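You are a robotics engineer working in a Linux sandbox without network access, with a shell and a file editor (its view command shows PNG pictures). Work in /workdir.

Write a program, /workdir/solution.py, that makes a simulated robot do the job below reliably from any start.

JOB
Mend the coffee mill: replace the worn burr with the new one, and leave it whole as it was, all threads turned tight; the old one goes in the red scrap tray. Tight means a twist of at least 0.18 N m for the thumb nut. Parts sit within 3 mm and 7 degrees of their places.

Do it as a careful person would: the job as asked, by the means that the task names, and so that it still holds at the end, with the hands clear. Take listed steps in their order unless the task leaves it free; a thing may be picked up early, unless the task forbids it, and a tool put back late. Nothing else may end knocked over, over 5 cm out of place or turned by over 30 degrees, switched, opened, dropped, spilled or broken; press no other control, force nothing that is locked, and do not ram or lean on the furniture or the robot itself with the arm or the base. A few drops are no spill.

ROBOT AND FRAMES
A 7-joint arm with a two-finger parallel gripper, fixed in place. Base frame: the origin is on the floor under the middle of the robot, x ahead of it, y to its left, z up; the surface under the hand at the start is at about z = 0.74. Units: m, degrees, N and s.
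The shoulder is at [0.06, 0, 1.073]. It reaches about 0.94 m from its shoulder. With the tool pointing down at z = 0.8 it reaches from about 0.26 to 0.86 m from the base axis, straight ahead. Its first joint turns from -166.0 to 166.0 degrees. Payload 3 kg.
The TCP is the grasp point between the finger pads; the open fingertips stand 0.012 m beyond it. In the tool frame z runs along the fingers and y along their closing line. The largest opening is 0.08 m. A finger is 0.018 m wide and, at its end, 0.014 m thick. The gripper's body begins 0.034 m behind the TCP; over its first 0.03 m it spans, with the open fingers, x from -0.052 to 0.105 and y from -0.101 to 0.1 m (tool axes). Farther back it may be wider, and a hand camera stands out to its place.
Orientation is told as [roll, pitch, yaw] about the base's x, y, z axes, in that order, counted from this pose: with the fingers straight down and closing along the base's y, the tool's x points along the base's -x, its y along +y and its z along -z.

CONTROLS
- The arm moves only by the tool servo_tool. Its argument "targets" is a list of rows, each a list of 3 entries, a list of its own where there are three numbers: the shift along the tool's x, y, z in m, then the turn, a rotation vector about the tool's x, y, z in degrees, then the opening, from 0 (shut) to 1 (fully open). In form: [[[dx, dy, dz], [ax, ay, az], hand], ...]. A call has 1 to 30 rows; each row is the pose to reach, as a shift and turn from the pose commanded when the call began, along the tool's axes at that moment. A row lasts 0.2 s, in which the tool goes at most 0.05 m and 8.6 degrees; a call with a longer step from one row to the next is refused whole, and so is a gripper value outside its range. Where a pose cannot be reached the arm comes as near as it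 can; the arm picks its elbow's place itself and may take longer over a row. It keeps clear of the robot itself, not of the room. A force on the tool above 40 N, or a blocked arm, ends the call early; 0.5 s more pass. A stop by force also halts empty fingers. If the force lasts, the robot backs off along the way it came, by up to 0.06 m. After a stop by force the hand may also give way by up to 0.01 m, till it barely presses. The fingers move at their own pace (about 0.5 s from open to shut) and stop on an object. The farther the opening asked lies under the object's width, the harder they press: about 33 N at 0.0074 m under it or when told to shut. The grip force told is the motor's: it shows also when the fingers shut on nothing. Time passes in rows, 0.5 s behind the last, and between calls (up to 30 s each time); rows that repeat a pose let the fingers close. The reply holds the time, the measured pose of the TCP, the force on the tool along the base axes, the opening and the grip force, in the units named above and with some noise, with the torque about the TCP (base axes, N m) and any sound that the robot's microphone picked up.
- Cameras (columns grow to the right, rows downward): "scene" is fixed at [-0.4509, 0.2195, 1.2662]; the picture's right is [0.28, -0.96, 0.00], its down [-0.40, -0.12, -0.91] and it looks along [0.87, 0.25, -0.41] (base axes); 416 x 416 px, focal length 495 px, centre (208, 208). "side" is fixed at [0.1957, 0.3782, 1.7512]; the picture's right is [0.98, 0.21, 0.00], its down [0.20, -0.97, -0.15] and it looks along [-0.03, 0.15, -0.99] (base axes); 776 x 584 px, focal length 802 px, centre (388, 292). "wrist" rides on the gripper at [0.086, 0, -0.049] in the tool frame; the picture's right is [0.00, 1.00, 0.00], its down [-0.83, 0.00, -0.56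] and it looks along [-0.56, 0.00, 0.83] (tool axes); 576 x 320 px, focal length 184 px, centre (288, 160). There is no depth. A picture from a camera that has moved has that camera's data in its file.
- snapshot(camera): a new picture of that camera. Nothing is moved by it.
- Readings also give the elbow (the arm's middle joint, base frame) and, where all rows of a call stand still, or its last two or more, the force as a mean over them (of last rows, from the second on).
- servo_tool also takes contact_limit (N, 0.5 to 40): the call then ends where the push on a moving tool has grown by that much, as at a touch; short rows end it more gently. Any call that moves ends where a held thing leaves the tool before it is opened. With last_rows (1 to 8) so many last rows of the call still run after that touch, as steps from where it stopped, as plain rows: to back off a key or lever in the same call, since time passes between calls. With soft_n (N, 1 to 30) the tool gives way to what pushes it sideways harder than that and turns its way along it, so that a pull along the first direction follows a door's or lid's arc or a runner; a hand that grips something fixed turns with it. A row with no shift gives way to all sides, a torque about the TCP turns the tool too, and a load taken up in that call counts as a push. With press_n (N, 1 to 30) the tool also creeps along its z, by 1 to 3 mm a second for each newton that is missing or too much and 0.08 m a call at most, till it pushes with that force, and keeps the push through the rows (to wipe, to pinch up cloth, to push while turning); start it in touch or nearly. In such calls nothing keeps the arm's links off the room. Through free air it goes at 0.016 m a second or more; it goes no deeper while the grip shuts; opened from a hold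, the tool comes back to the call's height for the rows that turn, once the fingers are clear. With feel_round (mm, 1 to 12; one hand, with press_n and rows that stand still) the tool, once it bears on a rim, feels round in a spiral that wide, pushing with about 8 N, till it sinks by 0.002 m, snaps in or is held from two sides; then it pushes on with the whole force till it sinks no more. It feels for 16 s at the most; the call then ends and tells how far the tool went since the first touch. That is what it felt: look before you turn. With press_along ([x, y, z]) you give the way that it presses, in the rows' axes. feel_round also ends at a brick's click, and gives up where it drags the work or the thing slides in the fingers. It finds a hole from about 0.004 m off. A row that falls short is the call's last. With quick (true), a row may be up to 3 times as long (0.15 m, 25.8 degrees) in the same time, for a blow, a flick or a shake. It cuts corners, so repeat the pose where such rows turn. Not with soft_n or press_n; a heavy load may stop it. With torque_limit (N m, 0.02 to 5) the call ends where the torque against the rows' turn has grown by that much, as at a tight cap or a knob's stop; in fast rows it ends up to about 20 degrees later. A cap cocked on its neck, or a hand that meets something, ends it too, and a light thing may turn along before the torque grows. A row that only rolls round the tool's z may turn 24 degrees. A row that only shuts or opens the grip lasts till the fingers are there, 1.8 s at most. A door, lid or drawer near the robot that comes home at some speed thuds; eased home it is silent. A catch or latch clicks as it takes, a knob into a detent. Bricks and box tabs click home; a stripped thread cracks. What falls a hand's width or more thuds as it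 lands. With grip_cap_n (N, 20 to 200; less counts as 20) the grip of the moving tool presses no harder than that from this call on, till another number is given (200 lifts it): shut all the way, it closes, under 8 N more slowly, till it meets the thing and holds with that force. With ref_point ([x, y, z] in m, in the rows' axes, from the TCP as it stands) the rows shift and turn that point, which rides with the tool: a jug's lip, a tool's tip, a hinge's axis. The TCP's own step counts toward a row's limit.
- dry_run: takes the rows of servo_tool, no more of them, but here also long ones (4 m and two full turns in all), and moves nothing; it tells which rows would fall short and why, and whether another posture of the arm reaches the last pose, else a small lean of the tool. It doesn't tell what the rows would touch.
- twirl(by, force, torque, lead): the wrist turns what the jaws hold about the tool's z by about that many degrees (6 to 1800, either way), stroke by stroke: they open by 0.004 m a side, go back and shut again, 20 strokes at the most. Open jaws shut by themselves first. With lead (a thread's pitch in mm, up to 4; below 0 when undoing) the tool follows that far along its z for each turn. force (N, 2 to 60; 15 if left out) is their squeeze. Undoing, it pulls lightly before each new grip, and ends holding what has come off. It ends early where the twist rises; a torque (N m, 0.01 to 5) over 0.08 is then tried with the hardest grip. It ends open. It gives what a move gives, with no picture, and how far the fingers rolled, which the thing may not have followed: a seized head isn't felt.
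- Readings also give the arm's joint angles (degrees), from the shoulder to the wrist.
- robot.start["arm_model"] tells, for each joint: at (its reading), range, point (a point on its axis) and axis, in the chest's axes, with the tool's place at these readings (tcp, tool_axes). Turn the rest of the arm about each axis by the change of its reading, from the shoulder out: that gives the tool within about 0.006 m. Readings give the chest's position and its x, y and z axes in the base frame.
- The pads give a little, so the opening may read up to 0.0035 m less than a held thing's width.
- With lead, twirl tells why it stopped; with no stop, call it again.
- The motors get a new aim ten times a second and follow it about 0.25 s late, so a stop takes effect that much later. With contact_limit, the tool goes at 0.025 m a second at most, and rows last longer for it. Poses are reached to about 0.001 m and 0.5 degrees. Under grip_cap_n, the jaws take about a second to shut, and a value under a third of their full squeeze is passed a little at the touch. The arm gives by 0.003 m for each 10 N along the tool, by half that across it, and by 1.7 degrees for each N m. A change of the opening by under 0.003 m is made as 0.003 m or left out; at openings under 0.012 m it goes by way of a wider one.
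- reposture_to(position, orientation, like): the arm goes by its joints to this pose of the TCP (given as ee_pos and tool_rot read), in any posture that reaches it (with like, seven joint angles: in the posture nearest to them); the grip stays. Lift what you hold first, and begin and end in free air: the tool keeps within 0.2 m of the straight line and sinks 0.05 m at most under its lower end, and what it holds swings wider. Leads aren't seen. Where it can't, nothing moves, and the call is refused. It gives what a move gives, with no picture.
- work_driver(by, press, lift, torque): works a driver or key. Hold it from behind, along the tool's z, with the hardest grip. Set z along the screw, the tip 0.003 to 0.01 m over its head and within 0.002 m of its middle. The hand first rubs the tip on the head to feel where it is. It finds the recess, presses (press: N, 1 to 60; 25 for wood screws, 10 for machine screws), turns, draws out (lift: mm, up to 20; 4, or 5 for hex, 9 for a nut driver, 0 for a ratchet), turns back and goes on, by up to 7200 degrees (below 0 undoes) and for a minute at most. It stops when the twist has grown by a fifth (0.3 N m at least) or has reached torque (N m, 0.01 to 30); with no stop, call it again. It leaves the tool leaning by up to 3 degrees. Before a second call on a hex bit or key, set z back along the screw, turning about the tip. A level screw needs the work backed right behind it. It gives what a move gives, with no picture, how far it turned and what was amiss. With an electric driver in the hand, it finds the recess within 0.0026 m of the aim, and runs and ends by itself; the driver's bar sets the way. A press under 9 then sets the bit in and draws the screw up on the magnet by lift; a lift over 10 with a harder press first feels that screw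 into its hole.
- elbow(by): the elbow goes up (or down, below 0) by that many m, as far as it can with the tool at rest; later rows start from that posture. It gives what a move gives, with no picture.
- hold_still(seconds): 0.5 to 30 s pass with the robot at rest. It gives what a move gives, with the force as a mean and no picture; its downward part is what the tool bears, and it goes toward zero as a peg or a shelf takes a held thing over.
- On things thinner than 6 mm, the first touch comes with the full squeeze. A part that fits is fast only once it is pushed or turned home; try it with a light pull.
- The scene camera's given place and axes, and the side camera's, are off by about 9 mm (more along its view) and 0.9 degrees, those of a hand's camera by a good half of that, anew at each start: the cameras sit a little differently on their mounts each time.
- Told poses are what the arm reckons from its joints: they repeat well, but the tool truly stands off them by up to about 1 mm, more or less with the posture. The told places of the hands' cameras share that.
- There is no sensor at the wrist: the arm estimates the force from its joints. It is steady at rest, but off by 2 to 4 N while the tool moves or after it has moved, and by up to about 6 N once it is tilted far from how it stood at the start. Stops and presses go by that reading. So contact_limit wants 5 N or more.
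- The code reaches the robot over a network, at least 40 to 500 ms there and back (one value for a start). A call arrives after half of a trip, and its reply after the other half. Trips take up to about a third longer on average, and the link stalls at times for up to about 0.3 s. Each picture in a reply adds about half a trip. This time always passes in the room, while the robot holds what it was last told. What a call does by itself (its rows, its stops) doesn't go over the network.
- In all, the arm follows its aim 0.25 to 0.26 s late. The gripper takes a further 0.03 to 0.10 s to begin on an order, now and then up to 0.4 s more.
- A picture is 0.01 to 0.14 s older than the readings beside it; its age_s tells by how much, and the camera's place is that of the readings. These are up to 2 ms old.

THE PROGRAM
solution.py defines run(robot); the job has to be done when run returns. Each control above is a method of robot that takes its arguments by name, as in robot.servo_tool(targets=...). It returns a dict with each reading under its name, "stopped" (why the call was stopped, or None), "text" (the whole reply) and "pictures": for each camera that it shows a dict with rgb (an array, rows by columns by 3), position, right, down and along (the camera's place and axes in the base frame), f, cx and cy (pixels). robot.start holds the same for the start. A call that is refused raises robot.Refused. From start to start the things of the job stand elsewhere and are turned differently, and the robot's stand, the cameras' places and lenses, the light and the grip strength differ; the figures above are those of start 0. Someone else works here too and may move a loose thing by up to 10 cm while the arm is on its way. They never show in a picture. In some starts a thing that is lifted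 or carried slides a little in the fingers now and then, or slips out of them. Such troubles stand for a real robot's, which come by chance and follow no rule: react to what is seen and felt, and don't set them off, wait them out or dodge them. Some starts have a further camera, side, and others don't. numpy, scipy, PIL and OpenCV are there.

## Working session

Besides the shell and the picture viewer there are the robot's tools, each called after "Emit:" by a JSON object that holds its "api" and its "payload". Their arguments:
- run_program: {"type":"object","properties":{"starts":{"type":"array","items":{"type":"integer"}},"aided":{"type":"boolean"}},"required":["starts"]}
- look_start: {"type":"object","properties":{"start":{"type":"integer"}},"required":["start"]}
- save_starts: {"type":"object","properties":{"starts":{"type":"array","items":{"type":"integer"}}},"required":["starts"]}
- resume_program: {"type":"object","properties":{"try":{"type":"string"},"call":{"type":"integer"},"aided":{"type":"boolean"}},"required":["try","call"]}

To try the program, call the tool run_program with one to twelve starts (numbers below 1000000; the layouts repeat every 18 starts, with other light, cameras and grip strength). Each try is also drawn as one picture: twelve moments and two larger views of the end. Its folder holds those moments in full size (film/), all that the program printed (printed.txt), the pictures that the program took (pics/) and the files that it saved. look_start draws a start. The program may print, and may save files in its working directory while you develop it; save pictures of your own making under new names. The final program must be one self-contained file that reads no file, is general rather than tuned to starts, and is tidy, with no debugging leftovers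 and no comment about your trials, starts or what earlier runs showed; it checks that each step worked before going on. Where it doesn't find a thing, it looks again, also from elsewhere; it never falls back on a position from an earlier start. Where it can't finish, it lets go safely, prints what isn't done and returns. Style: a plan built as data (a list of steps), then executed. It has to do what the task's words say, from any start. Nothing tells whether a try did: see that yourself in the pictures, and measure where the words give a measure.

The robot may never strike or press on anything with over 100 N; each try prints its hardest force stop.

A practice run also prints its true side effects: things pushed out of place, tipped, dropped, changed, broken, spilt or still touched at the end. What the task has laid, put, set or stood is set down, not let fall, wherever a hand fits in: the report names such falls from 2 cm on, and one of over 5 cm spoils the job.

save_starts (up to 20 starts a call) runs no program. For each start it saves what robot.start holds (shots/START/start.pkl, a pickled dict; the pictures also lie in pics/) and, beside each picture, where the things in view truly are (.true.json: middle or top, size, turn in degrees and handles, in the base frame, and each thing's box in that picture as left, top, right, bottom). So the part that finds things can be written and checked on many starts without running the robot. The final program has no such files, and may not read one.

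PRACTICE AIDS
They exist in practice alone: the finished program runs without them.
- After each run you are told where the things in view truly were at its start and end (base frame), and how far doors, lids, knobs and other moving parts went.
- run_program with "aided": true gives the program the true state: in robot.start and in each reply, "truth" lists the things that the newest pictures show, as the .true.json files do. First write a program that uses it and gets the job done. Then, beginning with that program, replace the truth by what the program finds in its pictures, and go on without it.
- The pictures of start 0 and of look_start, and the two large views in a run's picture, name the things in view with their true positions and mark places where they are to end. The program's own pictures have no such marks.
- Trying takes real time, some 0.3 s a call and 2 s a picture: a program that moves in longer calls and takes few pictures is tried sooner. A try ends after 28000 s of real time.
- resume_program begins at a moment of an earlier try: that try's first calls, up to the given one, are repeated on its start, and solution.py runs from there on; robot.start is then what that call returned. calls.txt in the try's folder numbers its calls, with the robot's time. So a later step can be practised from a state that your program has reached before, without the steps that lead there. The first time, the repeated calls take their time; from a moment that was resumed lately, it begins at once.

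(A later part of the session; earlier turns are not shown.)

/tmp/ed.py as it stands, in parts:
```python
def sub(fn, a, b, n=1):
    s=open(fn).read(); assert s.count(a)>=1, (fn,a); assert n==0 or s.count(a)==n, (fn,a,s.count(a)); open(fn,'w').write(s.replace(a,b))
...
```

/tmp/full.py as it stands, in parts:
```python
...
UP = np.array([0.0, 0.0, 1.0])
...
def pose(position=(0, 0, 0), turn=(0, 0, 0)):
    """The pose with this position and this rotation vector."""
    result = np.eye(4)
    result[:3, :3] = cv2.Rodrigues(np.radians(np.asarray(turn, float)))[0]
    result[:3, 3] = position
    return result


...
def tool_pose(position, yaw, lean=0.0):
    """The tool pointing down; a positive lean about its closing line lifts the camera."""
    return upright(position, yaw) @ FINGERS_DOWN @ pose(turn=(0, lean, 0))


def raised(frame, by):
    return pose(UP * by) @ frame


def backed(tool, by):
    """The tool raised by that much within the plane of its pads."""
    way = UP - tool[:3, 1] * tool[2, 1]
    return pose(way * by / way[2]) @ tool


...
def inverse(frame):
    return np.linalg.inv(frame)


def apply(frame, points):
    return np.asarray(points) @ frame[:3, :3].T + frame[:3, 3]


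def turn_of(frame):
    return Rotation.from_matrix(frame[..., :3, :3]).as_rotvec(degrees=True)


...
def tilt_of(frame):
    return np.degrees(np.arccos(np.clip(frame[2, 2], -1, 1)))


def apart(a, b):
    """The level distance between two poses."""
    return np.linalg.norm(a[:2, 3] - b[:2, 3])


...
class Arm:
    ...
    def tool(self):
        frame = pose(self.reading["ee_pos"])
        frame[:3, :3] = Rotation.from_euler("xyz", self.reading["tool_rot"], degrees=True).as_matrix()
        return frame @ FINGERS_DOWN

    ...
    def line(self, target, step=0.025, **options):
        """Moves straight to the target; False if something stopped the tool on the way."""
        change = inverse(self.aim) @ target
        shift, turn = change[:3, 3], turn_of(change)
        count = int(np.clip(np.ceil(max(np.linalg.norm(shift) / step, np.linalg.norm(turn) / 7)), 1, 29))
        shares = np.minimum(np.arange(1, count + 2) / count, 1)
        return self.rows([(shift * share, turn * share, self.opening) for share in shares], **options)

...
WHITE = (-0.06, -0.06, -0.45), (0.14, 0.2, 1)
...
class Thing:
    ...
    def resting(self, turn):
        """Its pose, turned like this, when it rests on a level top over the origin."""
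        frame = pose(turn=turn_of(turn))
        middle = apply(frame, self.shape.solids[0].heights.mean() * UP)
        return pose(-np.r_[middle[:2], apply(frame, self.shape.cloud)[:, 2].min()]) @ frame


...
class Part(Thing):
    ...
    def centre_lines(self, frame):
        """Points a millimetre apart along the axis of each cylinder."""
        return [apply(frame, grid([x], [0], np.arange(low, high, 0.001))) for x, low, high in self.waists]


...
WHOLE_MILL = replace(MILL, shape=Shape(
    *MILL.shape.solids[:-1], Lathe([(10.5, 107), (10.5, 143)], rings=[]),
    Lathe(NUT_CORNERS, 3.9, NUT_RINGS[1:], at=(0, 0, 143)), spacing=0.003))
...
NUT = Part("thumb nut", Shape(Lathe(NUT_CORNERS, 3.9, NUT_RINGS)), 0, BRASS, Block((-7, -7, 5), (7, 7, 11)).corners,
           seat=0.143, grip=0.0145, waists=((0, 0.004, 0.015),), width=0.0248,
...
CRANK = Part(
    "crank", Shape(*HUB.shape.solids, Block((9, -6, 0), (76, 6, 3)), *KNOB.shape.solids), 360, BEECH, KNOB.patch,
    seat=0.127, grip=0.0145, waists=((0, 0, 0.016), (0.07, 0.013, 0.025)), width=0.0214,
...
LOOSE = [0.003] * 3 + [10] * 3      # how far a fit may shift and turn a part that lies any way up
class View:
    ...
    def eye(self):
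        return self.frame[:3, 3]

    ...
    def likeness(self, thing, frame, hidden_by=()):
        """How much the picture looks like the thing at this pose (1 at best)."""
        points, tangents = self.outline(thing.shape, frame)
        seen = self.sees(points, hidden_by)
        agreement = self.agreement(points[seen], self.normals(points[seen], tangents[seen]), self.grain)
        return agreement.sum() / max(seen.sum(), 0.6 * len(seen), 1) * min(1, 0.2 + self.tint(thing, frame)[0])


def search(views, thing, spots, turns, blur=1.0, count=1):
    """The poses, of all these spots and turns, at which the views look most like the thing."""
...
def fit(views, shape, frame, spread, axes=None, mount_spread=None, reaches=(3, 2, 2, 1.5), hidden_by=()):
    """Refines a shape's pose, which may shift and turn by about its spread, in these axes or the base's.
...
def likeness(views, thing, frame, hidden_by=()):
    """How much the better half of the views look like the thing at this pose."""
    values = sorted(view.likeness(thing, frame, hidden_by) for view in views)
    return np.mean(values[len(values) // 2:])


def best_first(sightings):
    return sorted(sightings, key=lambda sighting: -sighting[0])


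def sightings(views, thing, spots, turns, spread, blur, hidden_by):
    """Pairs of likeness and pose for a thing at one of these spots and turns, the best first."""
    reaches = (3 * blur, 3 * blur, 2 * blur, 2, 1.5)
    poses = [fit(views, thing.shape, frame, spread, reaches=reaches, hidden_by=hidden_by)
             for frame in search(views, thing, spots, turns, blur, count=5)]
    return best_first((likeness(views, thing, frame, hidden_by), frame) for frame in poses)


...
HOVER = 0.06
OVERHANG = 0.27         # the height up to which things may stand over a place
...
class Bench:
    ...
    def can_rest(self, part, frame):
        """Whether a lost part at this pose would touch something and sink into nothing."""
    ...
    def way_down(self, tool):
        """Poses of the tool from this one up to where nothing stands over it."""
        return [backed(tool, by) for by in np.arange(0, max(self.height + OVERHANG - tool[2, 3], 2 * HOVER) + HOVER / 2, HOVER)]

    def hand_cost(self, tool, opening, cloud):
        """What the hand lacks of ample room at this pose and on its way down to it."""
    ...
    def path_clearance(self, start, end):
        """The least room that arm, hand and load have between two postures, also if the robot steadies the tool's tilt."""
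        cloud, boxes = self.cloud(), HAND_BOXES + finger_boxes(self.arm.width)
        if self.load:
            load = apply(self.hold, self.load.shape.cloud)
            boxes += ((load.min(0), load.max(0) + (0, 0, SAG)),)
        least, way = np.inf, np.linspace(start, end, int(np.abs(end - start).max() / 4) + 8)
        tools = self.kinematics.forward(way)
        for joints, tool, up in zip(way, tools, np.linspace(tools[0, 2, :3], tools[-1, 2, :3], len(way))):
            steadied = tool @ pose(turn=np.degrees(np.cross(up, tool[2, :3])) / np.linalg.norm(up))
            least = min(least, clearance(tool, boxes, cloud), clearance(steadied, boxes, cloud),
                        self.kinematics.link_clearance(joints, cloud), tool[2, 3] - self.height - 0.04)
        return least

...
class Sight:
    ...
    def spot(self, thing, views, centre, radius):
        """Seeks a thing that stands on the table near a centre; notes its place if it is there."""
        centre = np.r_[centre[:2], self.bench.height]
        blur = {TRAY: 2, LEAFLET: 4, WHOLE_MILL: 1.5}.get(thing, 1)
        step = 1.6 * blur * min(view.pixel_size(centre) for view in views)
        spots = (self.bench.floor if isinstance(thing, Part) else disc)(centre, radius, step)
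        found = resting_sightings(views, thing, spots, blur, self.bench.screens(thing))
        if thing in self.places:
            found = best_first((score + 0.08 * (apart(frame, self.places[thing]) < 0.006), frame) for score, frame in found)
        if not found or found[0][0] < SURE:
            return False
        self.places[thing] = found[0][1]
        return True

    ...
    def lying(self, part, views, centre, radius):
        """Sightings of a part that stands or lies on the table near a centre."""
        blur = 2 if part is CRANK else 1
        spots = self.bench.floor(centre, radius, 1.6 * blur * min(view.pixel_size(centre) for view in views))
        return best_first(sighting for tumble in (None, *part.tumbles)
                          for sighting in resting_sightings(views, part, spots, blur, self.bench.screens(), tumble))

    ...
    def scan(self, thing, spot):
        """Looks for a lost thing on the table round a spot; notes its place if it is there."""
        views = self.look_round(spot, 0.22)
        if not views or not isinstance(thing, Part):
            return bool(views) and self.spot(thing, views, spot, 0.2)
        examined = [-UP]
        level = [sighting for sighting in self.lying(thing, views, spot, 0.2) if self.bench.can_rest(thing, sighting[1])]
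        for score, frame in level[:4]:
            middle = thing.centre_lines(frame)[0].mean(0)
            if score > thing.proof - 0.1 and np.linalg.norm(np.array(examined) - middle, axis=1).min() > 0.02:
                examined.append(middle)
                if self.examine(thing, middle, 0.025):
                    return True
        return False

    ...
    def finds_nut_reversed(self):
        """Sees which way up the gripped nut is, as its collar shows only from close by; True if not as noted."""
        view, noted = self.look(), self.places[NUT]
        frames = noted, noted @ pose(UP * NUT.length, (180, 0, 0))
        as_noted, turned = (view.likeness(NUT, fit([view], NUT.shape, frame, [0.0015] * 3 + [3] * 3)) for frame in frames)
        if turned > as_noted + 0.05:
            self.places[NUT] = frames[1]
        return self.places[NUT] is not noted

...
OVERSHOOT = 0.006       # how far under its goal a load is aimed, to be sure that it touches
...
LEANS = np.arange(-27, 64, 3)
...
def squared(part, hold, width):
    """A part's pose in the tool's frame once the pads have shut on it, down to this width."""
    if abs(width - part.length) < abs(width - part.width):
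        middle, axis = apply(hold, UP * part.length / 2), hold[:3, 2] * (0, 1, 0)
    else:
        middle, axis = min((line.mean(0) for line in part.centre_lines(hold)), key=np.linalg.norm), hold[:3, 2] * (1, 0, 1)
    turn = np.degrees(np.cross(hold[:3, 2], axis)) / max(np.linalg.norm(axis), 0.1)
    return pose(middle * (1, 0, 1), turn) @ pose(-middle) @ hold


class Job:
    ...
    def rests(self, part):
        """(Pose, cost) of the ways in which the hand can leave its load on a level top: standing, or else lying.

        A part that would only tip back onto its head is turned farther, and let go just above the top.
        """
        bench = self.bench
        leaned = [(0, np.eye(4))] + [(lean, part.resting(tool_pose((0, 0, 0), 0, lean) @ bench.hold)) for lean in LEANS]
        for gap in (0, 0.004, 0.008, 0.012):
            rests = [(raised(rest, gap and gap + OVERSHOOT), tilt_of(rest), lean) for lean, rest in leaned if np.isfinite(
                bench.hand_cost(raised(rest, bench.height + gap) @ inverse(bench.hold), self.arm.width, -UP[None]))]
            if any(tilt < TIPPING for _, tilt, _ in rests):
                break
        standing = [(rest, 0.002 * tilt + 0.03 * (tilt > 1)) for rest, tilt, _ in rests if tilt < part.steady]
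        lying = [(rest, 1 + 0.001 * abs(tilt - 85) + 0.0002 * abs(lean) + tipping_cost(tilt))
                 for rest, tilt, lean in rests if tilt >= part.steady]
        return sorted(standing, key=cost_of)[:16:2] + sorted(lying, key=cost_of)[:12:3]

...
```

```bash
cd /workdir; cp -r src /tmp/src_020; sed -n 69,73p src/c_things.py; echo ...; sed -n 180,187p src/d_vision.py; echo ...; sed -n 270,276p src/d_vision.py; cat /tmp/ed.py; cat src/c_shapes.py src/c_things.py
```

```text
    Sheet([(96, 210, 1), (-56, 210, 265), (-56, -210, 265), (96, -210, 1)], 3),
    *(Sheet([(-90, y, 1), (96, y, 1), (-10, y, 184)], 0) for y in (-130, 130)), spacing=0.008),
    360, WHITE, np.array([(x, y, z) for x, z in ((-70, 0), (60, 0), (20, 132), (-40, 237)) for y in (-180, 0, 180)]) / 1000)

NUT = Part("thumb nut", Shape(Lathe(NUT_CORNERS, 3.9, NUT_RINGS)), 0, BRASS, Block((-7, -7, 5), (7, 7, 11)).corners,
...
def calibrate(views, mill):
    """Corrects the hand camera's place in views from all round the whole mill; gives the mill's pose."""
    spots = mill[:3, 3] + grid(*[np.arange(-0.025, 0.026, 0.0025)] * 2, np.arange(-0.015, 0.016, 0.003))
    turn = pose(turn=turn_of(mill))
    seen = [(view, frame[:3, 3] - mill[:3, 3]) for view in views for frame in search([view], WHOLE_MILL, spots, [turn], 1.5)]
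    if len(seen) < 3:
        raise Failed("the mill does not show from all sides")
    effects = np.vstack([np.c_[np.eye(3)[:, :2], -view.frame[:3, :3]] for view, _ in seen])
...
        turns = [pose(turn=wobble) @ pose(turn=(flip, 0, 0)) @ upright((0, 0, 0), spin) @ pose(-middle)
                 for wobble in disc(np.zeros(3), doubt, 8) for flip, spin in grid((0, 180), range(0, 360, 4))]
        for _, frame in ends[end][:count]:
            found += sightings(views, CRANK, apply(frame, [middle]), [pose(turn=turn_of(frame)) @ turn for turn in turns],
                               LOOSE, 2.5, hidden_by)
        if any(score > CRANK.proof + 0.1 for score, _ in found):
            break
def sub(fn, a, b, n=1):
    s=open(fn).read(); assert s.count(a)>=1, (fn,a); assert n==0 or s.count(a)==n, (fn,a,s.count(a)); open(fn,'w').write(s.replace(a,b))
def between(fn,a,b,new):
    s=open(fn).read(); i=s.index(a); j=s.index(b,i); open(fn,'w').write(s[:i]+new+s[j:])


# ------------------------------------------------------------------------------ shapes

def segment(a, b, spacing):
    """Points and tangents along a straight edge."""
    length = np.sqrt((b - a) @ (b - a))
    count = int(round(length / spacing))
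    shares = (np.arange(count)[:, None] + 0.5) / max(count, 1)
    return a + shares * (b - a), np.broadcast_to((b - a) / length, (count, 3))


def passage(points, rays, low, high):
    """How far along each ray it enters and leaves a box."""
    near, far = ((corner - points) / np.where(rays == 0, 1e-9, rays) for corner in (low, high))
    return np.maximum(np.minimum(near, far).max(1), 0), np.maximum(near, far).min(1)


class Lathe:
    """A solid turned about an upright axis from (radius, height) corners, foot first."""

    def __init__(self, corners, bore=0.0, rings=None, at=(0, 0, 0), hollow=False):
        self.radii, self.heights = np.transpose(corners) / 1000
        self.bore, self.at, self.hollow = bore / 1000, np.divide(at, 1000), hollow
        ends = [(bore, corners[0][1]), (bore, corners[-1][1])] if bore else []
        self.rings = np.divide(list(corners if rings is None else rings) + ends, 1000)

    def blocks(self, points, rays):
        widest, points = self.radii.max(), points - self.at
        enter, leave = passage(points, rays, (-widest, -widest, self.heights[0]), (widest, widest, self.heights[-1]))
        blocked = leave > enter + 5e-4
        along = np.linspace(enter[blocked], leave[blocked], 16)[1:-1]
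        x, y, z = points[blocked].T[:, None] + rays[blocked].T[:, None] * along
        radius = np.hypot(x, y)
        inside = (radius > self.bore) & (radius < np.interp(z, self.heights, self.radii) - 3e-4)
        blocked[blocked] = inside.any(0) & ~(self.hollow & inside.all(0))
        return blocked

    def depth(self, points):
        x, y, z = (points - self.at).T
        radius = np.hypot(x, y)
        return np.min([np.interp(z, self.heights, self.radii) - radius, radius - self.bore if self.bore else radius + 1,
                       z - self.heights[0], self.heights[-1] - z], 0) - self.hollow

    def lines(self, eye, spacing):
        """Points and tangents of its rings, and of its flanks as the eye sees them."""
        for radius, height in self.rings:
            count = int(max(10, 2 * np.pi * radius / spacing))
            out = heading(np.arange(count) * 360 / count)
            yield self.at + radius * out + height * UP, out[:, [1, 0, 2]] * (-1, 1, 0)
        eye = eye - self.at
        for r0, r1, z0, z1 in zip(self.radii, self.radii[1:], self.heights, self.heights[1:]):
            cosine = (r0 + (r1 - r0) / (z1 - z0) * (eye[2] - z0)) / max(np.hypot(*eye[:2]), 1e-6)
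            if abs(cosine) < 1:
                for out in heading(bearing(eye) + np.degrees(np.arccos(cosine)) * np.array([-1, 1])):
                    yield segment(self.at + r0 * out + z0 * UP, self.at + r1 * out + z1 * UP, spacing)

    def surface(self, spacing):
        corners, rings = np.c_[self.radii, self.heights], []
        for a, b in zip(corners, corners[1:]):
            for radius, z in np.linspace(a, b, int(np.linalg.norm(b - a) / spacing) + 2):
                angles = np.linspace(0, 360, int(2 * np.pi * radius / spacing) + 6, endpoint=False)
                rings.append(self.at + radius * heading(angles) + z * UP)
        return np.unique(np.vstack(rings), axis=0)


class Block:
    """A box between two corners."""

    def __init__(self, low, high):
        self.low, self.high = np.divide(low, 1000), np.divide(high, 1000)
        self.corners = box_corners(self.low, self.high)

    def blocks(self, points, rays):
        enter, leave = passage(points, rays, self.low + 2e-4, self.high - 2e-4)
        return leave > enter

    def depth(self, points):
        return -box_distance(points, self.low, self.high)

    def lines(self, eye, spacing):
        return [segment(self.corners[i], self.corners[i | bit], spacing)
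                for i in range(8) for bit in (1, 2, 4) if not i & bit]

    def surface(self, spacing):
        points = grid(*(np.linspace(a, b, int((b - a) / spacing) + 2) for a, b in zip(self.low, self.high)))
        return points[box_distance(points[:, :2], self.low[:2], self.high[:2]) > -1e-4]


class Sheet:
    """A flat piece of card with three or four corners, of whose sides the first few are free edges."""

    def __init__(self, corners, free):
        self.corners, self.free = np.divide(corners, 1000), free
        self.sides = np.roll(self.corners, -1, 0) - self.corners
        self.normal = np.cross(*self.sides[:2])

    def blocks(self, points, rays):
        along = (self.corners[0] - points) @ self.normal / (rays @ self.normal + 1e-15)
        inward = np.cross(self.normal, self.sides)
        inside = (points + along[:, None] * rays) @ inward.T > np.sum(self.corners * inward, 1)
        return (along > 0.002) & inside.all(1)

    def lines(self, eye, spacing):
        return [segment(corner, corner + side, spacing) for corner, side in zip(self.corners[:self.free], self.sides)]

    def surface(self, spacing):
        a, b, c, d = self.corners[[0, 1, 2, -1]]
        s, t = grid(*(np.linspace(0, 1, int(np.linalg.norm(e) / spacing) + 2) for e in (b - a, d - a))).T[..., None]
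        return (a + s * (b - a)) * (1 - t) + (d + s * (c - d)) * t


class Shape:
    """Solids, given in millimetres, that make up one rigid body."""

    def __init__(self, *solids, spacing=0.002):
        self.solids, self.spacing = solids, spacing
        self.cloud = np.vstack([solid.surface(1.5 * spacing) for solid in solids])

    def hides(self, points, eye):
        """Which of the points it hides from the eye."""
        rays = eye - points
        rays /= np.linalg.norm(rays, axis=1, keepdims=True)
        return np.any([solid.blocks(points, rays) for solid in self.solids], 0)

    def depths(self, frame, points):
        """How deep each point lies in the shape at this pose; below zero if it is outside."""
        return np.max([solid.depth(apply(inverse(frame), points)) for solid in self.solids], 0)

    def outline(self, eye, spacing=None):
        """The edges that the eye sees, as points and tangents in the shape's own frame."""
        lines = [line for solid in self.solids for line in solid.lines(eye, spacing or self.spacing)]
        points, tangents = map(np.vstack, zip(*lines))
        seen = ~self.hides(points, eye)
        return points[seen], tangents[seen]


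# ------------------------------------------------------------------------------ things

# Colours as ranges of (log red - log green, log green - log blue, log green).
BROWN = (0.33, 0.45, -3), (0.75, 1.9, 0)
BRASS = (0.05, 0.45, -3), (0.38, 2.4, 1)
BEECH = (0.12, 0.16, -1.6), (0.34, 0.55, 1)
RED = (0.35, -0.15, -4), (2.2, 0.45, 0)
STEEL = (-0.08, -0.1, -4), (0.18, 0.22, 1)
BLACK = (-0.1, -0.15, -4), (0.35, 0.4, -1)
WHITE = (-0.06, -0.06, -0.45), (0.14, 0.2, 1)
ANY_COLOUR = (-9, -9, -9), (9, 9, 9)


@dataclass(eq=False)
class Thing:
    """A rigid thing, with its origin at the middle of its foot."""
    name: str
    shape: Shape
    symmetry: int      # the turn about its upright axis after which it looks the same; 0 if round
    colour: tuple
    patch: np.ndarray  # points of it that have this colour

    def resting(self, turn):
        """Its pose, turned like this, when it rests on a level top over the origin."""
        frame = pose(turn=turn_of(turn))
        middle = apply(frame, self.shape.solids[0].heights.mean() * UP)
        return pose(-np.r_[middle[:2], apply(frame, self.shape.cloud)[:, 2].min()]) @ frame


@dataclass(eq=False)
class Part(Thing):
    seat: float        # height of its foot above the table in the whole mill
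    grip: float        # height above its foot of the TCP that holds it
    waists: tuple      # its cylinders, as (distance from its axis, lowest height, greatest height)
    width: float       # what the fingers read on them
    tumbles: tuple     # turns that leave it lying stably on a level top
    steady: float      # the tilt up to which it falls back onto its foot
    proof: float       # likeness from which it counts as found where nothing leads one to expect it

    @property
    def length(self):
        return self.shape.solids[0].heights[-1]

    def centre_lines(self, frame):
        """Points a millimetre apart along the axis of each cylinder."""
        return [apply(frame, grid([x], [0], np.arange(low, high, 0.001))) for x, low, high in self.waists]


SPINDLE_TOP = 0.155
THREAD_LENGTH = 0.007  # how far above its seat the nut leaves the thread
THREAD_PITCH = 0.00125
TRAY_FLOOR = 0.004
NUT_CORNERS = [(8, 0), (8, 4), (12.6, 4.1), (12.6, 14.4), (11.9, 15)]
NUT_RINGS = [(8, 0), (12.6, 4.1), (11.9, 15)]

MILL = Thing("mill", Shape(
    Block((-58, -58, 0), (58, 58, 7)), Block((-52, -52, 7), (52, 52, 74)), Block((-56, -56, 74), (56, 56, 79)),
    Lathe([(23, 79), (23, 86), (41, 95), (53, 107)], rings=[(54, 107), (50, 107.5)], hollow=True),
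    Lathe([(4, 82), (4, 155)], rings=[]), spacing=0.004), 90, BROWN, Block((-30, -30, 25), (30, 30, 85)).corners)
WHOLE_MILL = replace(MILL, shape=Shape(
    *MILL.shape.solids[:-1], Lathe([(10.5, 107), (10.5, 143)], rings=[]),
    Lathe(NUT_CORNERS, 3.9, NUT_RINGS[1:], at=(0, 0, 143)), spacing=0.003))
TRAY = Thing("scrap tray", Shape(Block((-55, -42.5, 0), (55, 42.5, 20)), spacing=0.004),
             180, RED, Block((-42, -30, 6), (42, 30, 16)).corners)
LEAFLET = Thing("leaflet stand", Shape(
    Sheet([(96, 210, 1), (-96, 210, 1), (-96, -210, 1), (96, -210, 1)], 3),
    Sheet([(96, 210, 1), (-56, 210, 265), (-56, -210, 265), (96, -210, 1)], 3),
    *(Sheet([(-90, y, 1), (96, y, 1), (-10, y, 184)], 0) for y in (-130, 130)), spacing=0.008),
    360, WHITE, np.array([(x, y, z) for x, z in ((-70, 0), (60, 0), (20, 132), (-40, 237)) for y in (-180, 0, 180)]) / 1000)

NUT = Part("thumb nut", Shape(Lathe(NUT_CORNERS, 3.9, NUT_RINGS)), 0, BRASS, Block((-7, -7, 5), (7, 7, 11)).corners,
           seat=0.143, grip=0.0145, waists=((0, 0.004, 0.015),), width=0.0248,
           tumbles=((0, 90, 0), (0, 180, 0)), steady=55, proof=0.48)
HUB = Thing("crank's hub", Shape(Lathe([(10.5, 0), (10.5, 16)], 3.8)), 0, BLACK, Block((-5, -5, 3), (5, 5, 13)).corners)
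KNOB = Thing("crank's knob", Shape(Lathe([(7.8, 4), (11.2, 16), (11.1, 22), (8, 31)], rings=[(8, 31)], at=(70, 0, 0))),
             0, BEECH, Block((66, -4, 12), (74, 4, 26)).corners)
CRANK = Part(
    "crank", Shape(*HUB.shape.solids, Block((9, -6, 0), (76, 6, 3)), *KNOB.shape.solids), 360, BEECH, KNOB.patch,
    seat=0.127, grip=0.0145, waists=((0, 0, 0.016), (0.07, 0.013, 0.025)), width=0.0214,
    tumbles=((90, 0, 0), (-90, 0, 0), (73, 3, 0), (-73, 3, 0), (0, 168, 0)), steady=38, proof=0.5)
NEW_BURR = Part("new burr", Shape(
    Lathe([(16.3, 0), (10.4, 19.5), (10.1, 20), (10.1, 44.4), (9.6, 45)], 3.8, [(16.3, 0), (9.6, 45)])),
    0, STEEL, Block((-5, -5, 14), (5, 5, 38)).corners,
    seat=0.082, grip=0.043, waists=((0, 0.023, 0.045),), width=0.0194, tumbles=((0, 98, 0),), steady=38, proof=0.39)
WORN_BURR = replace(NEW_BURR, name="worn burr", colour=BROWN)


def by_outline(part):
    """The part without its colour, which glare or the mirrored hopper can hide; only the nut is too plain for that."""
    return part if part is NUT else replace(part, colour=ANY_COLOUR)
```

```bash
cd /workdir; cat src/d_vision.py
```

```text
# ------------------------------------------------------------------------------ seeing

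LOOSE = [0.003] * 3 + [10] * 3      # how far a fit may shift and turn a part that lies any way up


class View:
    """A picture and the place of its camera."""

    def __init__(self, picture, mount=np.eye(4), tool=None, opening=FULL_OPENING):
        self.told = pose(picture["position"])
        self.told[:3, :3] = np.transpose([picture["right"], picture["down"], picture["along"]])
        self.frame = self.told @ mount
        self.focal, self.centre = picture["f"], np.array([picture["cx"], picture["cy"]]) - 0.5
        self.rgb = cv2.GaussianBlur(np.asarray(picture["rgb"], np.float32) / 255, (0, 0), 0.6)
        self.colour = np.log(self.rgb + 0.04) @ np.float32([[1, 0, 0], [-1, 1, 1], [0, -1, 0]])
        self.glare = np.float32([0.15, 0, 0]) * (self.rgb[..., :1] > 0.97)      # red that may be cut off at white
        self.tints = {}
        self.tone = np.log(self.rgb + 0.12)
        self.tone += 0.8 * (self.tone - self.tone.mean(2, keepdims=True))
        self.usable = np.ones(self.rgb.shape[:2], np.float32)
        if tool is not None:
            for box in finger_boxes(opening):
                corners = self.project(apply(tool, box_corners(*box)))
                cv2.fillConvexPoly(self.usable, cv2.convexHull(corners.round().astype(np.int32)), 0)
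        dx, dy = (cv2.Scharr(self.tone, -1, *order, scale=1 / 32) for order in ((1, 0), (0, 1)))
        self.energy = (dx * dx + dy * dy).mean(2)
        doubled = np.dstack([(dx * dx - dy * dy).mean(2), 2 * (dx * dy).mean(2)])
        self.grain = doubled * (self.usable / (self.energy + 0.03 ** 2))[..., None]

    @property
    def eye(self):
        return self.frame[:3, 3]

    def project(self, points, frame=None):
        frame = self.frame if frame is None else frame
        x, y, z = frame[:3, :3].T @ points.reshape(-1, 3).T - (frame[:3, 3] @ frame[:3, :3])[:, None]
        scale = self.focal / np.maximum(z, 1e-3)
        return np.c_[self.centre[0] + scale * x, self.centre[1] + scale * y].reshape(*points.shape[:-1], 2)

    def normals(self, points, tangents):
        along = self.project(points + 1e-4 * tangents) - self.project(points)
        along /= np.linalg.norm(along, axis=-1, keepdims=True) + 1e-12
        return along[..., ::-1] * (1, -1)

    def pixel_size(self, point):
        return np.linalg.norm(point - self.eye) / self.focal

    @staticmethod
    def sample(image, pixels):
        count = pixels.size // 2
        table = np.zeros((count // 500 + 1, 500, 2), np.float32)
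        table.reshape(-1, 2)[:count] = pixels.reshape(-1, 2)
        values = cv2.remap(image, table.clip(-9, 9999), None, cv2.INTER_LINEAR).reshape(-1, *image.shape[2:])
        return values[:count].reshape(pixels.shape[:-1] + image.shape[2:])

    def sees(self, points, hidden_by=()):
        """Which points lie in the picture, clear of the fingers and of these (shape, pose) pairs."""
        seen = self.sample(self.usable, self.project(points)) > 0.99
        for shape, frame in hidden_by:
            back = inverse(frame)
            seen[seen] = ~shape.hides(apply(back, points[seen]), apply(back, self.eye))
        return seen

    def outline(self, shape, frame, spacing=None):
        """The edges of a shape at this pose, as points and tangents in the base frame."""
        points, tangents = shape.outline(apply(inverse(frame), self.eye), spacing)
        return apply(frame, points), tangents @ frame[:3, :3].T

    def edges(self, points, tangents, reach):
        """For each point of an outline: the best edge across it, its normal and its weight."""
        pixels, normals = self.project(points), self.normals(points, tangents)
        steps = np.arange(-reach - 1, reach + 1.25, 0.5)
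        line = pixels[:, None] + steps[:, None] * normals[:, None]
        sideways = normals[:, None, ::-1] * (1, -1)
        profile = sum(self.sample(self.tone, line + side * sideways) for side in (-0.8, 0, 0.8)) / 3
        slope = np.linalg.norm(profile[:, 2:] - profile[:, :-2], axis=2) / np.sqrt(3)
        before, here, after = slope[:, :-2], slope[:, 1:-1], slope[:, 2:]
        steps = steps[2:-2]
        merit = np.sqrt(here) * np.exp(-(steps / reach) ** 2) * (here >= before) * (here > after)
        best = np.arange(len(points)), merit.argmax(1)
        bend = np.maximum(2 * here[best] - before[best] - after[best], 1e-6)
        offset = steps[best[1]] + np.clip(0.25 * (after[best] - before[best]) / bend, -0.25, 0.25)
        found = pixels + offset[:, None] * normals
        weight = here[best] ** 2 / (here[best] ** 2 + 0.05 ** 2) * (merit[best] > 0)
        return found, normals, weight * (self.sample(self.usable, line[:, [0, -1]]).min(1) > 0.99)

    def agreement(self, points, normals, grain):
        """How well the picture's edges run along an outline, point by point (1 at best)."""
        (nx, ny), field = normals.T, self.sample(grain, self.project(points))
        return field[..., 0] * (nx * nx - ny * ny) + field[..., 1] * 2 * nx * ny

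    def tint(self, thing, frame, shifts=np.zeros((1, 3))):
        """How much of the thing's colour shows where it would lie, for each shift of the pose (1 at best)."""
        if thing is CRANK and tilt_of(frame) > 150:      # its arm hides its knob
            return np.full(len(shifts), 0.68)
        if thing.colour not in self.tints:
            low, high = thing.colour
            miss = np.maximum(box_distance(self.colour, low - self.glare, high), 0)
            self.tints[thing.colour] = np.float32(np.exp(-(miss / 0.1) ** 2)) * self.usable
        pixels = self.project(apply(frame, thing.patch) + shifts[:, None])
        shown = np.maximum(self.sample(self.usable, pixels).mean(1), 0.6)
        return self.sample(self.tints[thing.colour], pixels).mean(1) / shown

    def likeness(self, thing, frame, hidden_by=()):
        """How much the picture looks like the thing at this pose (1 at best)."""
        points, tangents = self.outline(thing.shape, frame)
        seen = self.sees(points, hidden_by)
        agreement = self.agreement(points[seen], self.normals(points[seen], tangents[seen]), self.grain)
        return agreement.sum() / max(seen.sum(), 0.6 * len(seen), 1) * min(1, 0.2 + self.tint(thing, frame)[0])


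def search(views, thing, spots, turns, blur=1.0, count=1):
    """The poses, of all these spots and turns, at which the views look most like the thing."""
    scores = np.zeros((len(turns), len(spots)))
    tiles = np.unique(np.round((spots - spots.mean(0)) / (0.06 * blur)), axis=0, return_inverse=True)[1].ravel()
    for view in views:
        grain = cv2.GaussianBlur(view.grain, (0, 0), blur)
        for score, turn in zip(scores, turns):
            tint = view.tint(thing, turn, spots)
            for tile in np.unique(tiles[tint > 0.4]):
                here = (tiles == tile) & (tint > 0.4)
                middle = spots[here].mean(0)
                spacing = 3 * blur * view.pixel_size(middle)
                points, tangents = view.outline(thing.shape, pose(middle) @ turn, spacing)
                moved = points + (spots[here] - middle)[:, None]
                agreement = view.agreement(moved, view.normals(points, tangents), grain).sum(1) / max(len(points), 1)
                score[here] += agreement * np.minimum(1, 0.2 + tint[here])
    best = []
    while len(best) < count and scores.max() > 0:
        turn, spot = np.unravel_index(scores.argmax(), scores.shape)
        best.append(pose(spots[spot]) @ turns[turn])
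        scores[:, np.linalg.norm(spots - spots[spot], axis=1) < 0.012 * blur] = 0
    return best


def robust_step(residual, weight, spread, values, tolerance):
    """One Gauss-Newton step on pixel residuals, with a prior that holds the values near zero."""
    here = residual(values)
    jacobian = np.transpose([(residual(values + 1e-3 * unit) - here) / 1e-3 for unit in np.diag(spread)])
    step = np.zeros(len(values))
    for _ in range(4):
        trust = weight / (1 + ((here + jacobian @ step) / tolerance) ** 2) ** 2
        normal = jacobian.T * trust @ jacobian + np.eye(len(values))
        step = -np.linalg.solve(normal, jacobian.T * trust @ here + values / spread)
    return values + step * spread


def fit(views, shape, frame, spread, axes=None, mount_spread=None, reaches=(3, 2, 2, 1.5), hidden_by=()):
    """Refines a shape's pose, which may shift and turn by about its spread, in these axes or the base's.

    With a mount_spread the place of the camera is refined as well, alike in all the views.
    """
    axes = pose(frame[:3, 3]) if axes is None else axes
    spread = np.maximum(np.r_[spread, mount_spread or ()], 1e-6)
    values, cameras = np.zeros(len(spread)), [view.frame for view in views]

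    def poses(trial):
        change = pose(trial[6:9], trial[9:]) if mount_spread else np.eye(4)
        return axes @ pose(trial[:3], trial[3:6]) @ inverse(axes) @ frame, [camera @ change for camera in cameras]

    def residual(trial):
        moved, placed = poses(trial)
        return np.concatenate([np.sum((view.project(apply(moved, points), camera) - found) * normals, 1)
                               for view, camera, (points, found, normals, _) in zip(views, placed, matches)])

    for reach in reaches:
        now, matches = poses(values)[0], []
        for view in views:
            points, tangents = view.outline(shape, now)
            seen = view.sees(points, hidden_by)
            matches.append((apply(inverse(now), points[seen]), *view.edges(points[seen], tangents[seen], reach)))
        values = robust_step(residual, np.concatenate([match[-1] for match in matches]), spread, values, reach / 2)
        for view, camera in zip(views, poses(values)[1]):
            view.frame = camera
    return poses(values)[0]


def calibrate(views, mill):
    """Corrects the hand camera's place in views from all round the whole mill; gives the mill's pose."""
    spots = mill[:3, 3] + grid(*[np.arange(-0.025, 0.026, 0.0025)] * 2, np.arange(-0.015, 0.016, 0.003))
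    turn = pose(turn=turn_of(mill))
    seen = [(view, frame[:3, 3] - mill[:3, 3]) for view in views for frame in search([view], WHOLE_MILL, spots, [turn], 1.5)]
    if len(seen) < 3:
        raise Failed("the mill does not show from all sides")
    effects = np.vstack([np.c_[np.eye(3)[:, :2], -view.frame[:3, :3]] for view, _ in seen])
    shifts, weight = np.concatenate([shift for _, shift in seen]), np.ones(3 * len(seen))
    for _ in range(5):
        values = np.linalg.lstsq(effects * weight[:, None], shifts * weight, rcond=None)[0]
        weight = 1 / (1 + ((effects @ values - shifts) / 0.004) ** 2)
    for view in views:
        view.frame = view.frame @ pose(values[2:])
    return fit(views, WHOLE_MILL.shape, pose((*values[:2], 0)) @ mill, (0.005, 0.005, 0, 0, 0, 5),
               mount_spread=[0.005] * 3 + [0.5] * 3, reaches=(3, 2, 2, 1.5, 1.5, 1.5))


def disc(centre, radius, step):
    """Level spots round a centre."""
    ticks = np.arange(-radius, radius + step / 2, step)
    spots = grid(ticks, ticks, [0])
    return centre + spots[np.linalg.norm(spots, axis=1) <= radius]


def ball(centre, radius, step):
    spots = grid(*[np.arange(-radius, radius + step / 2, step)] * 3)
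    return centre + spots[np.linalg.norm(spots, axis=1) <= radius]


def likeness(views, thing, frame, hidden_by=()):
    """How much the better half of the views look like the thing at this pose."""
    values = sorted(view.likeness(thing, frame, hidden_by) for view in views)
    return np.mean(values[len(values) // 2:])


def best_first(sightings):
    return sorted(sightings, key=lambda sighting: -sighting[0])


def sightings(views, thing, spots, turns, spread, blur, hidden_by):
    """Pairs of likeness and pose for a thing at one of these spots and turns, the best first."""
    reaches = (3 * blur, 3 * blur, 2 * blur, 2, 1.5)
    poses = [fit(views, thing.shape, frame, spread, reaches=reaches, hidden_by=hidden_by)
             for frame in search(views, thing, spots, turns, blur, count=5)]
    return best_first((likeness(views, thing, frame, hidden_by), frame) for frame in poses)


def resting_sightings(views, thing, spots, blur=1.0, hidden_by=(), tumble=None):
    """Sightings of a thing that stands on one of the spots, or lies there with this tumble."""
    rest = np.eye(4) if tumble is None else thing.resting(pose(turn=tumble))
    symmetry = thing.symmetry or 360 * (abs(rest[2, 2]) < 0.99)
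    turns = [upright((0, 0, 0), yaw) @ rest for yaw in range(0, symmetry or 1, 5 if thing.symmetry > 180 else 10)]
    return sightings(views, thing, spots, turns, (0.005 * blur, 0.005 * blur, 0, 0, 0, 8), blur, hidden_by)


def spindle_sightings(views, part, seat, hidden_by):
    """Sightings of a part that is on the spindle, at its seat or higher up."""
    spots = seat[:3, 3] + np.outer(np.arange(-0.003, SPINDLE_TOP - part.seat + 0.003, 0.0005), UP)
    turns = [upright((0, 0, 0), yaw) for yaw in range(0, part.symmetry or 1, 3)]
    spread = (0.0003, 0.0003, 0.002, *[3 * bool(part.symmetry)] * 3)
    return sightings(views, by_outline(part), spots, turns, spread, 1, hidden_by)


def free_sightings(views, thing, spots, hidden_by, blur=1.8):
    """Sightings of a round thing that lies any way up, with its middle at one of the spots."""
    middle = pose(-thing.patch.mean(0))
    turns = [upright((0, 0, 0), toward) @ pose(turn=(0, tilt, 0)) @ middle for tilt in range(0, 181, 15)
             for toward in np.arange(0, 360, 15 / max(np.sin(np.radians(tilt)), 0.01))]
    spots = spots[np.sort([view.tint(thing, middle, spots) for view in views], 0)[len(views) // 2] > 0.5]
    return sightings(views, thing, spots, turns, LOOSE, blur, hidden_by) if len(spots) else []


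def hopper_nut_sightings(views, mill, hidden_by):
    """Sightings of the nut deep in the hopper, where the copper spoils much of its colour and its outline."""
    spots = apply(mill, np.vstack([disc(UP * z, 0.033, 0.002) for z in (0.095, 0.098, 0.101, 0.104)]))
    seen = np.array([view.sees(spots, hidden_by) for view in views])
    tints = np.array([view.tint(NUT, pose(-NUT.patch.mean(0)), spots) for view in views])
    spots = ball(spots[np.argmax((tints * seen).sum(0) / np.maximum(seen.sum(0), 2))], 0.012, 0.0018)
    spots = spots[np.linalg.norm((spots - mill[:3, 3])[:, :2], axis=1) > 0.011]
    views = sorted(views, key=lambda view: view.sees(spots, hidden_by).sum())[-2:]
    return [(likeness(views, NUT, frame, hidden_by) + 0.13, frame)
            for _, frame in free_sightings(views, replace(NUT, colour=ANY_COLOUR), spots, hidden_by, blur=1)]


def free_crank_sightings(views, spots, hidden_by):
    """Sightings of the crank that lies any way up, with its hub or its knob at one of the spots."""
    found, ends = [], {end: free_sightings(views, end, spots, hidden_by) for end in (HUB, KNOB)}
    for end, count, doubt in ((HUB, 3, 0), (KNOB, 1, 24), (HUB, 1, 32)):
        middle = end.patch.mean(0)
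        turns = [pose(turn=wobble) @ pose(turn=(flip, 0, 0)) @ upright((0, 0, 0), spin) @ pose(-middle)
                 for wobble in disc(np.zeros(3), doubt, 8) for flip, spin in grid((0, 180), range(0, 360, 4))]
        for _, frame in ends[end][:count]:
            found += sightings(views, CRANK, apply(frame, [middle]), [pose(turn=turn_of(frame)) @ turn for turn in turns],
                               LOOSE, 2.5, hidden_by)
        if any(score > CRANK.proof + 0.1 for score, _ in found):
            break
    return found


def leaning_sightings(views, part, frame, hidden_by):
    """Sightings of a part that leans on something, near to a pose that lies level."""
    middle = apply(frame, part.patch.mean(0))
    turns = [pose(turn=turn) @ pose(-middle) @ frame for turn in ball(np.zeros(3), 48, 12)]
    return sightings(views, part, ball(middle, 0.012, 0.002), turns, LOOSE, 2, hidden_by)


def bare_table(views, centre, hidden_by):
    """Spots of the plain table top round a centre, and for each how far it is bare all round."""
    step, count = 0.004, 201
    ticks = (np.arange(count) - count // 2) * step
    spots = centre + grid(ticks, ticks, [0])
    sightings, plain = np.zeros((2, len(spots)))
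    for view in views:
        seen = view.sees(spots, hidden_by)
        sightings += seen
        plain += seen & (view.sample(cv2.dilate(view.energy, np.ones((3, 3))), view.project(spots)) < 0.035 ** 2)
    plain = np.uint8((plain >= 2) & (plain > 0.4 * sightings))
    room = cv2.distanceTransform(np.pad(plain.reshape(count, count), 1), cv2.DIST_L2, 5)[1:-1, 1:-1] * step
    labels = cv2.connectedComponents(np.uint8(room > 0.012))[1].ravel()
    near = (np.linalg.norm(spots - centre, axis=1) < 0.12) & (labels > 0)
    joined = np.isin(labels, labels[near])
    return spots[joined], room.ravel()[joined]
```

```bash
cd /workdir/src; cat > /tmp/e1.py <<'EOF'
import sys; sys.path.insert(0,'/tmp')
from ed import *
sub('c_things.py','''    360, WHITE, np.array([(x, y, z) for x, z in ((-70, 0), (60, 0), (20, 132), (-40, 237)) for y in (-180, 0, 180)]) / 1000)''',
'''    360, WHITE,
    np.array([(x, y, z) for x, z in ((-70, 0), (60, 0), (20, 132), (-40, 237)) for y in (-180, 0, 180)]) / 1000)''')
sub('d_vision.py','''    seen = [(view, frame[:3, 3] - mill[:3, 3]) for view in views for frame in search([view], WHOLE_MILL, spots, [turn], 1.5)]''',
'''    seen = [(view, frame[:3, 3] - mill[:3, 3])
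            for view in views for frame in search([view], WHOLE_MILL, spots, [turn], 1.5)]''')
sub('d_vision.py','''            found += sightings(views, CRANK, apply(frame, [middle]), [pose(turn=turn_of(frame)) @ turn for turn in turns],
                               LOOSE, 2.5, hidden_by)''','''            turned = [pose(turn=turn_of(frame)) @ turn for turn in turns]
            found += sightings(views, CRANK, apply(frame, [middle]), turned, LOOSE, 2.5, hidden_by)''')
sub('e_bench.py','''        return [backed(tool, by) for by in np.arange(0, max(self.height + OVERHANG - tool[2, 3], 2 * HOVER) + HOVER / 2, HOVER)]''',
'''        rise = max(self.height + OVERHANG - tool[2, 3], 2 * HOVER)
        return [backed(tool, by) for by in np.arange(0, rise + HOVER / 2, HOVER)]''')
sub('e_bench.py','''"""The least room that arm, hand and load have between two postures, also if the robot steadies the tool's tilt."""''',
'''"""The least room for arm, hand and load between two postures, also if the robot steadies the tool's tilt."""''')
sub('f_sight.py','''            found = best_first((score + 0.08 * (apart(frame, self.places[thing]) < 0.006), frame) for score, frame in found)''',
'''            before = self.places[thing]
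            found = best_first((score + 0.08 * (apart(frame, before) < 0.006), frame) for score, frame in found)''')
sub('f_sight.py','''        level = [sighting for sighting in self.lying(thing, views, spot, 0.2) if self.bench.can_rest(thing, sighting[1])]''',
'''        level = [(score, frame) for score, frame in self.lying(thing, views, spot, 0.2)
                 if self.bench.can_rest(thing, frame)]''')
sub('f_sight.py','''        as_noted, turned = (view.likeness(NUT, fit([view], NUT.shape, frame, [0.0015] * 3 + [3] * 3)) for frame in frames)''',
'''        as_noted, turned = (view.likeness(NUT, fit([view], NUT.shape, frame, [0.0015] * 3 + [3] * 3))
                            for frame in frames)''')
sub('g_job.py','''        middle, axis = min((line.mean(0) for line in part.centre_lines(hold)), key=np.linalg.norm), hold[:3, 2] * (1, 0, 1)''',
'''        middles = [line.mean(0) for line in part.centre_lines(hold)]
        middle, axis = min(middles, key=np.linalg.norm), hold[:3, 2] * (1, 0, 1)''')
sub('g_job.py','''        bench = self.bench
        leaned = [(0, np.eye(4))] + [(lean, part.resting(tool_pose((0, 0, 0), 0, lean) @ bench.hold)) for lean in LEANS]
        for gap in (0, 0.004, 0.008, 0.012):
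            rests = [(raised(rest, gap and gap + OVERSHOOT), tilt_of(rest), lean) for lean, rest in leaned if np.isfinite(
                bench.hand_cost(raised(rest, bench.height + gap) @ inverse(bench.hold), self.arm.width, -UP[None]))]
''','''        bench, tool = self.bench, inverse(self.bench.hold)
        leaned = [(0, np.eye(4))] + [(lean, part.resting(tool_pose((0, 0, 0), 0, lean) @ bench.hold)) for lean in LEANS]
        for gap in (0, 0.004, 0.008, 0.012):
            rests = [(raised(rest, gap and gap + OVERSHOOT), tilt_of(rest), lean) for lean, rest in leaned
                     if bench.hand_cost(raised(rest, bench.height + gap) @ tool, self.arm.width, -UP[None]) < np.inf]
''')
EOF
python /tmp/e1.py; cd ..; awk 'length>120 {print FILENAME": "FNR": "length}' src/*.py; cat src/*.py > /tmp/full.py
python - <<'EOF'
import ast,collections,re
s=open('/tmp/full.py').read(); t=ast.parse(s)
words=collections.Counter(re.findall(r'[A-Za-z_]\w*',s))
defs=set()
for n in ast.walk(t):
    if isinstance(n,(ast.FunctionDef,ast.ClassDef)): defs.add(n.name)
    if isinstance(n,ast.Name) and isinstance(n.ctx,ast.Store): defs.add(n.id)
    if isinstance(n,ast.Attribute) and isinstance(n.ctx,ast.Store): defs.add(n.attr)
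    if isinstance(n,ast.alias): defs.add(n.asname or n.name)
print([d for d in defs if words[d]<2])
# unused locals
for f in ast.walk(t):
    if isinstance(f,ast.FunctionDef):
        st={n.id for n in ast.walk(f) if isinstance(n,ast.Name) and isinstance(n.ctx,ast.Store)}|{a.arg for a in f.args.args}
        ld={n.id for n in ast.walk(f) if isinstance(n,ast.Name) and isinstance(n.ctx,ast.Load)}
        u=st-ld-{'_','self'}
        if u: print(f.name,u)
import builtins
names={n.id for n in ast.walk(t) if isinstance(n,ast.Name) and isinstance(n.ctx,ast.Load)}
args={a.arg for n in ast.walk(t) if isinstance(n,ast.arguments) for a in n.args+n.kwonlyargs+([n.vararg] if n.vararg else [])+([n.kwarg] if n.kwarg else [])}
print('undefined',names-defs-args-set(dir(builtins)))
EOF
cat dev/t68.py; sed -n 1,60p dev/t82.py
```

```text
[]
lines {'eye'}
lines {'eye'}
undefined {'trouble'}
from t48 import *
def lean(t): return np.degrees(np.arcsin(t[2,0]))
def prepared(run):
    job,_=job_at(run); b=job.bench
    for part in (S.NUT,S.CRANK):
        st,op,ok=job.plan_grasp(part); b.hold=S.inverse(st.tool)@job.places.pop(part); b.load=part
        s=b.choose([(g@S.inverse(b.hold),c) for g,c in job.parking_goals(part)],op)
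        job.places[part]=s.tool@b.hold; b.load=None
    job.places[S.WORN_BURR]=S.raised(job.places[S.TRAY],.004)
    return job
def lying(xy,yaw,part=S.NEW_BURR): return S.upright((*xy,.74),yaw)@part.resting(S.pose(turn=part.tumbles[0]))
def rounds(job,frame,part=S.NEW_BURR,n=5,tip=40):
    b=job.bench; job.tried=[]; out=[]
    for k in range(n):
        job.places[part]=frame; b.load=None
        try: st,op,ok=job.plan_grasp(part)
        except S.Failed: out.append('NOGRASP'); break
        b.hold=S.inverse(st.tool)@job.places.pop(part); b.load=part
        s=b.choose([(g@S.inverse(b.hold),c) for g,c in job.parking_goals(part)],op)
        if not s: out.append('NOPARK'); break
        g=s.tool@b.hold
        out.append('%.0f/%.3f>%.0f/%.3f t%.0f (%.2f %.2f) y%.0f'%(lean(st.tool),st.cost,lean(s.tool),s.cost,S.tilt_of(g),*g[:2,3],S.bearing(g[:3,2])))
        if S.tilt_of(g)<tip: out.append('OK'); break
        frame=lying(S.apply(g,(0,0,.012))[:2],S.bearing(g[:3,2]),part)
    b.load=None
    return out
if __name__=='__main__':
    run=sys.argv[1]; job=prepared(run); xy=[float(a) for a in sys.argv[2:4]]
    print({t.name:np.round(f[:2,3],3).tolist() for t,f in job.places.items()})
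    for yaw in range(0,360,45):
        t=time.time(); print(yaw,rounds(job,lying(xy,yaw),n=3),'%.0fs'%(time.time()-t),flush=True)
from t70 import *
def put(job,part):
    b=job.bench; t=S.inverse(b.hold)
    return b.choose([(g@t,c) for g,c in job.parking_goals(part)],job.arm.width+S.PLAY,S.partial(job.regrasp_cost,job.serving_grasps(part)))
_sq=S.squaring_grasps; used=[0]
def sq(p,f): used[0]=1; return _sq(p,f)
S.squaring_grasps=sq
def grab(job,part):
    b=job.bench; used[0]=0; st,op,ok=job.plan_grasp(part); hold=S.inverse(st.tool)@job.places.pop(part)
    w=part.length if abs(hold[1,2])>.7 else part.width; job.arm.reading=dict(job.arm.reading,grip_width=w)
    b.hold=S.squared(part,hold,w); b.load=part
    return st,w,ok
def rounds(job,frame,part=S.NEW_BURR,n=4):
    b=job.bench; job.tried=[]; out=[]
    for k in range(n):
        job.places[part]=frame; b.load=None; t0=time.time()
        try: st,w,ok=grab(job,part)
        except S.Failed: out.append('NOGRASP'); break
        t1=time.time(); s=put(job,part)
        if not s: out.append('NOPARK'); break
        g=s.tool@b.hold
        out.append('%s%.0f/%.3f>%.0f/%.3f t%.0f (%.2f %.2f) y%.0f %.0f+%.0fs'%('E' if w!=part.width else 'Q' if used[0] else '',lean(st.tool),st.cost,lean(s.tool),s.cost,S.tilt_of(g),*g[:2,3],S.bearing(g[:3,2]),t1-t0,time.time()-t1))
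        if S.tilt_of(g)<part.steady:
            job.places[part]=S.upright((*g[:2,3],.74),S.bearing(g[:3,0])); b.load=None
            try: out.append('OK' if job.plan_grasp(part)[-1] else 'STANDS-AWKWARD')
            except S.Failed: out.append('STANDS-NOGRASP')
            break
        if S.tilt_of(g)>114: frame=S.upright((*g[:2,3],.74))@part.resting(S.pose(turn=part.tumbles[-1]))
        elif part.symmetry: frame=g
        else: frame=lying(S.apply(g,(0,0,part.length/2))[:2],S.bearing(g[:3,2]),part)
    b.load=None; job.places.pop(part,None)
    return out
if __name__=='__main__':
    run=sys.argv[1]; job=cached(run); xy=[float(a) for a in sys.argv[2:4]]
    for yaw in range(0,360,45): print(run,yaw,rounds(job,lying(xy,yaw)),flush=True)
```

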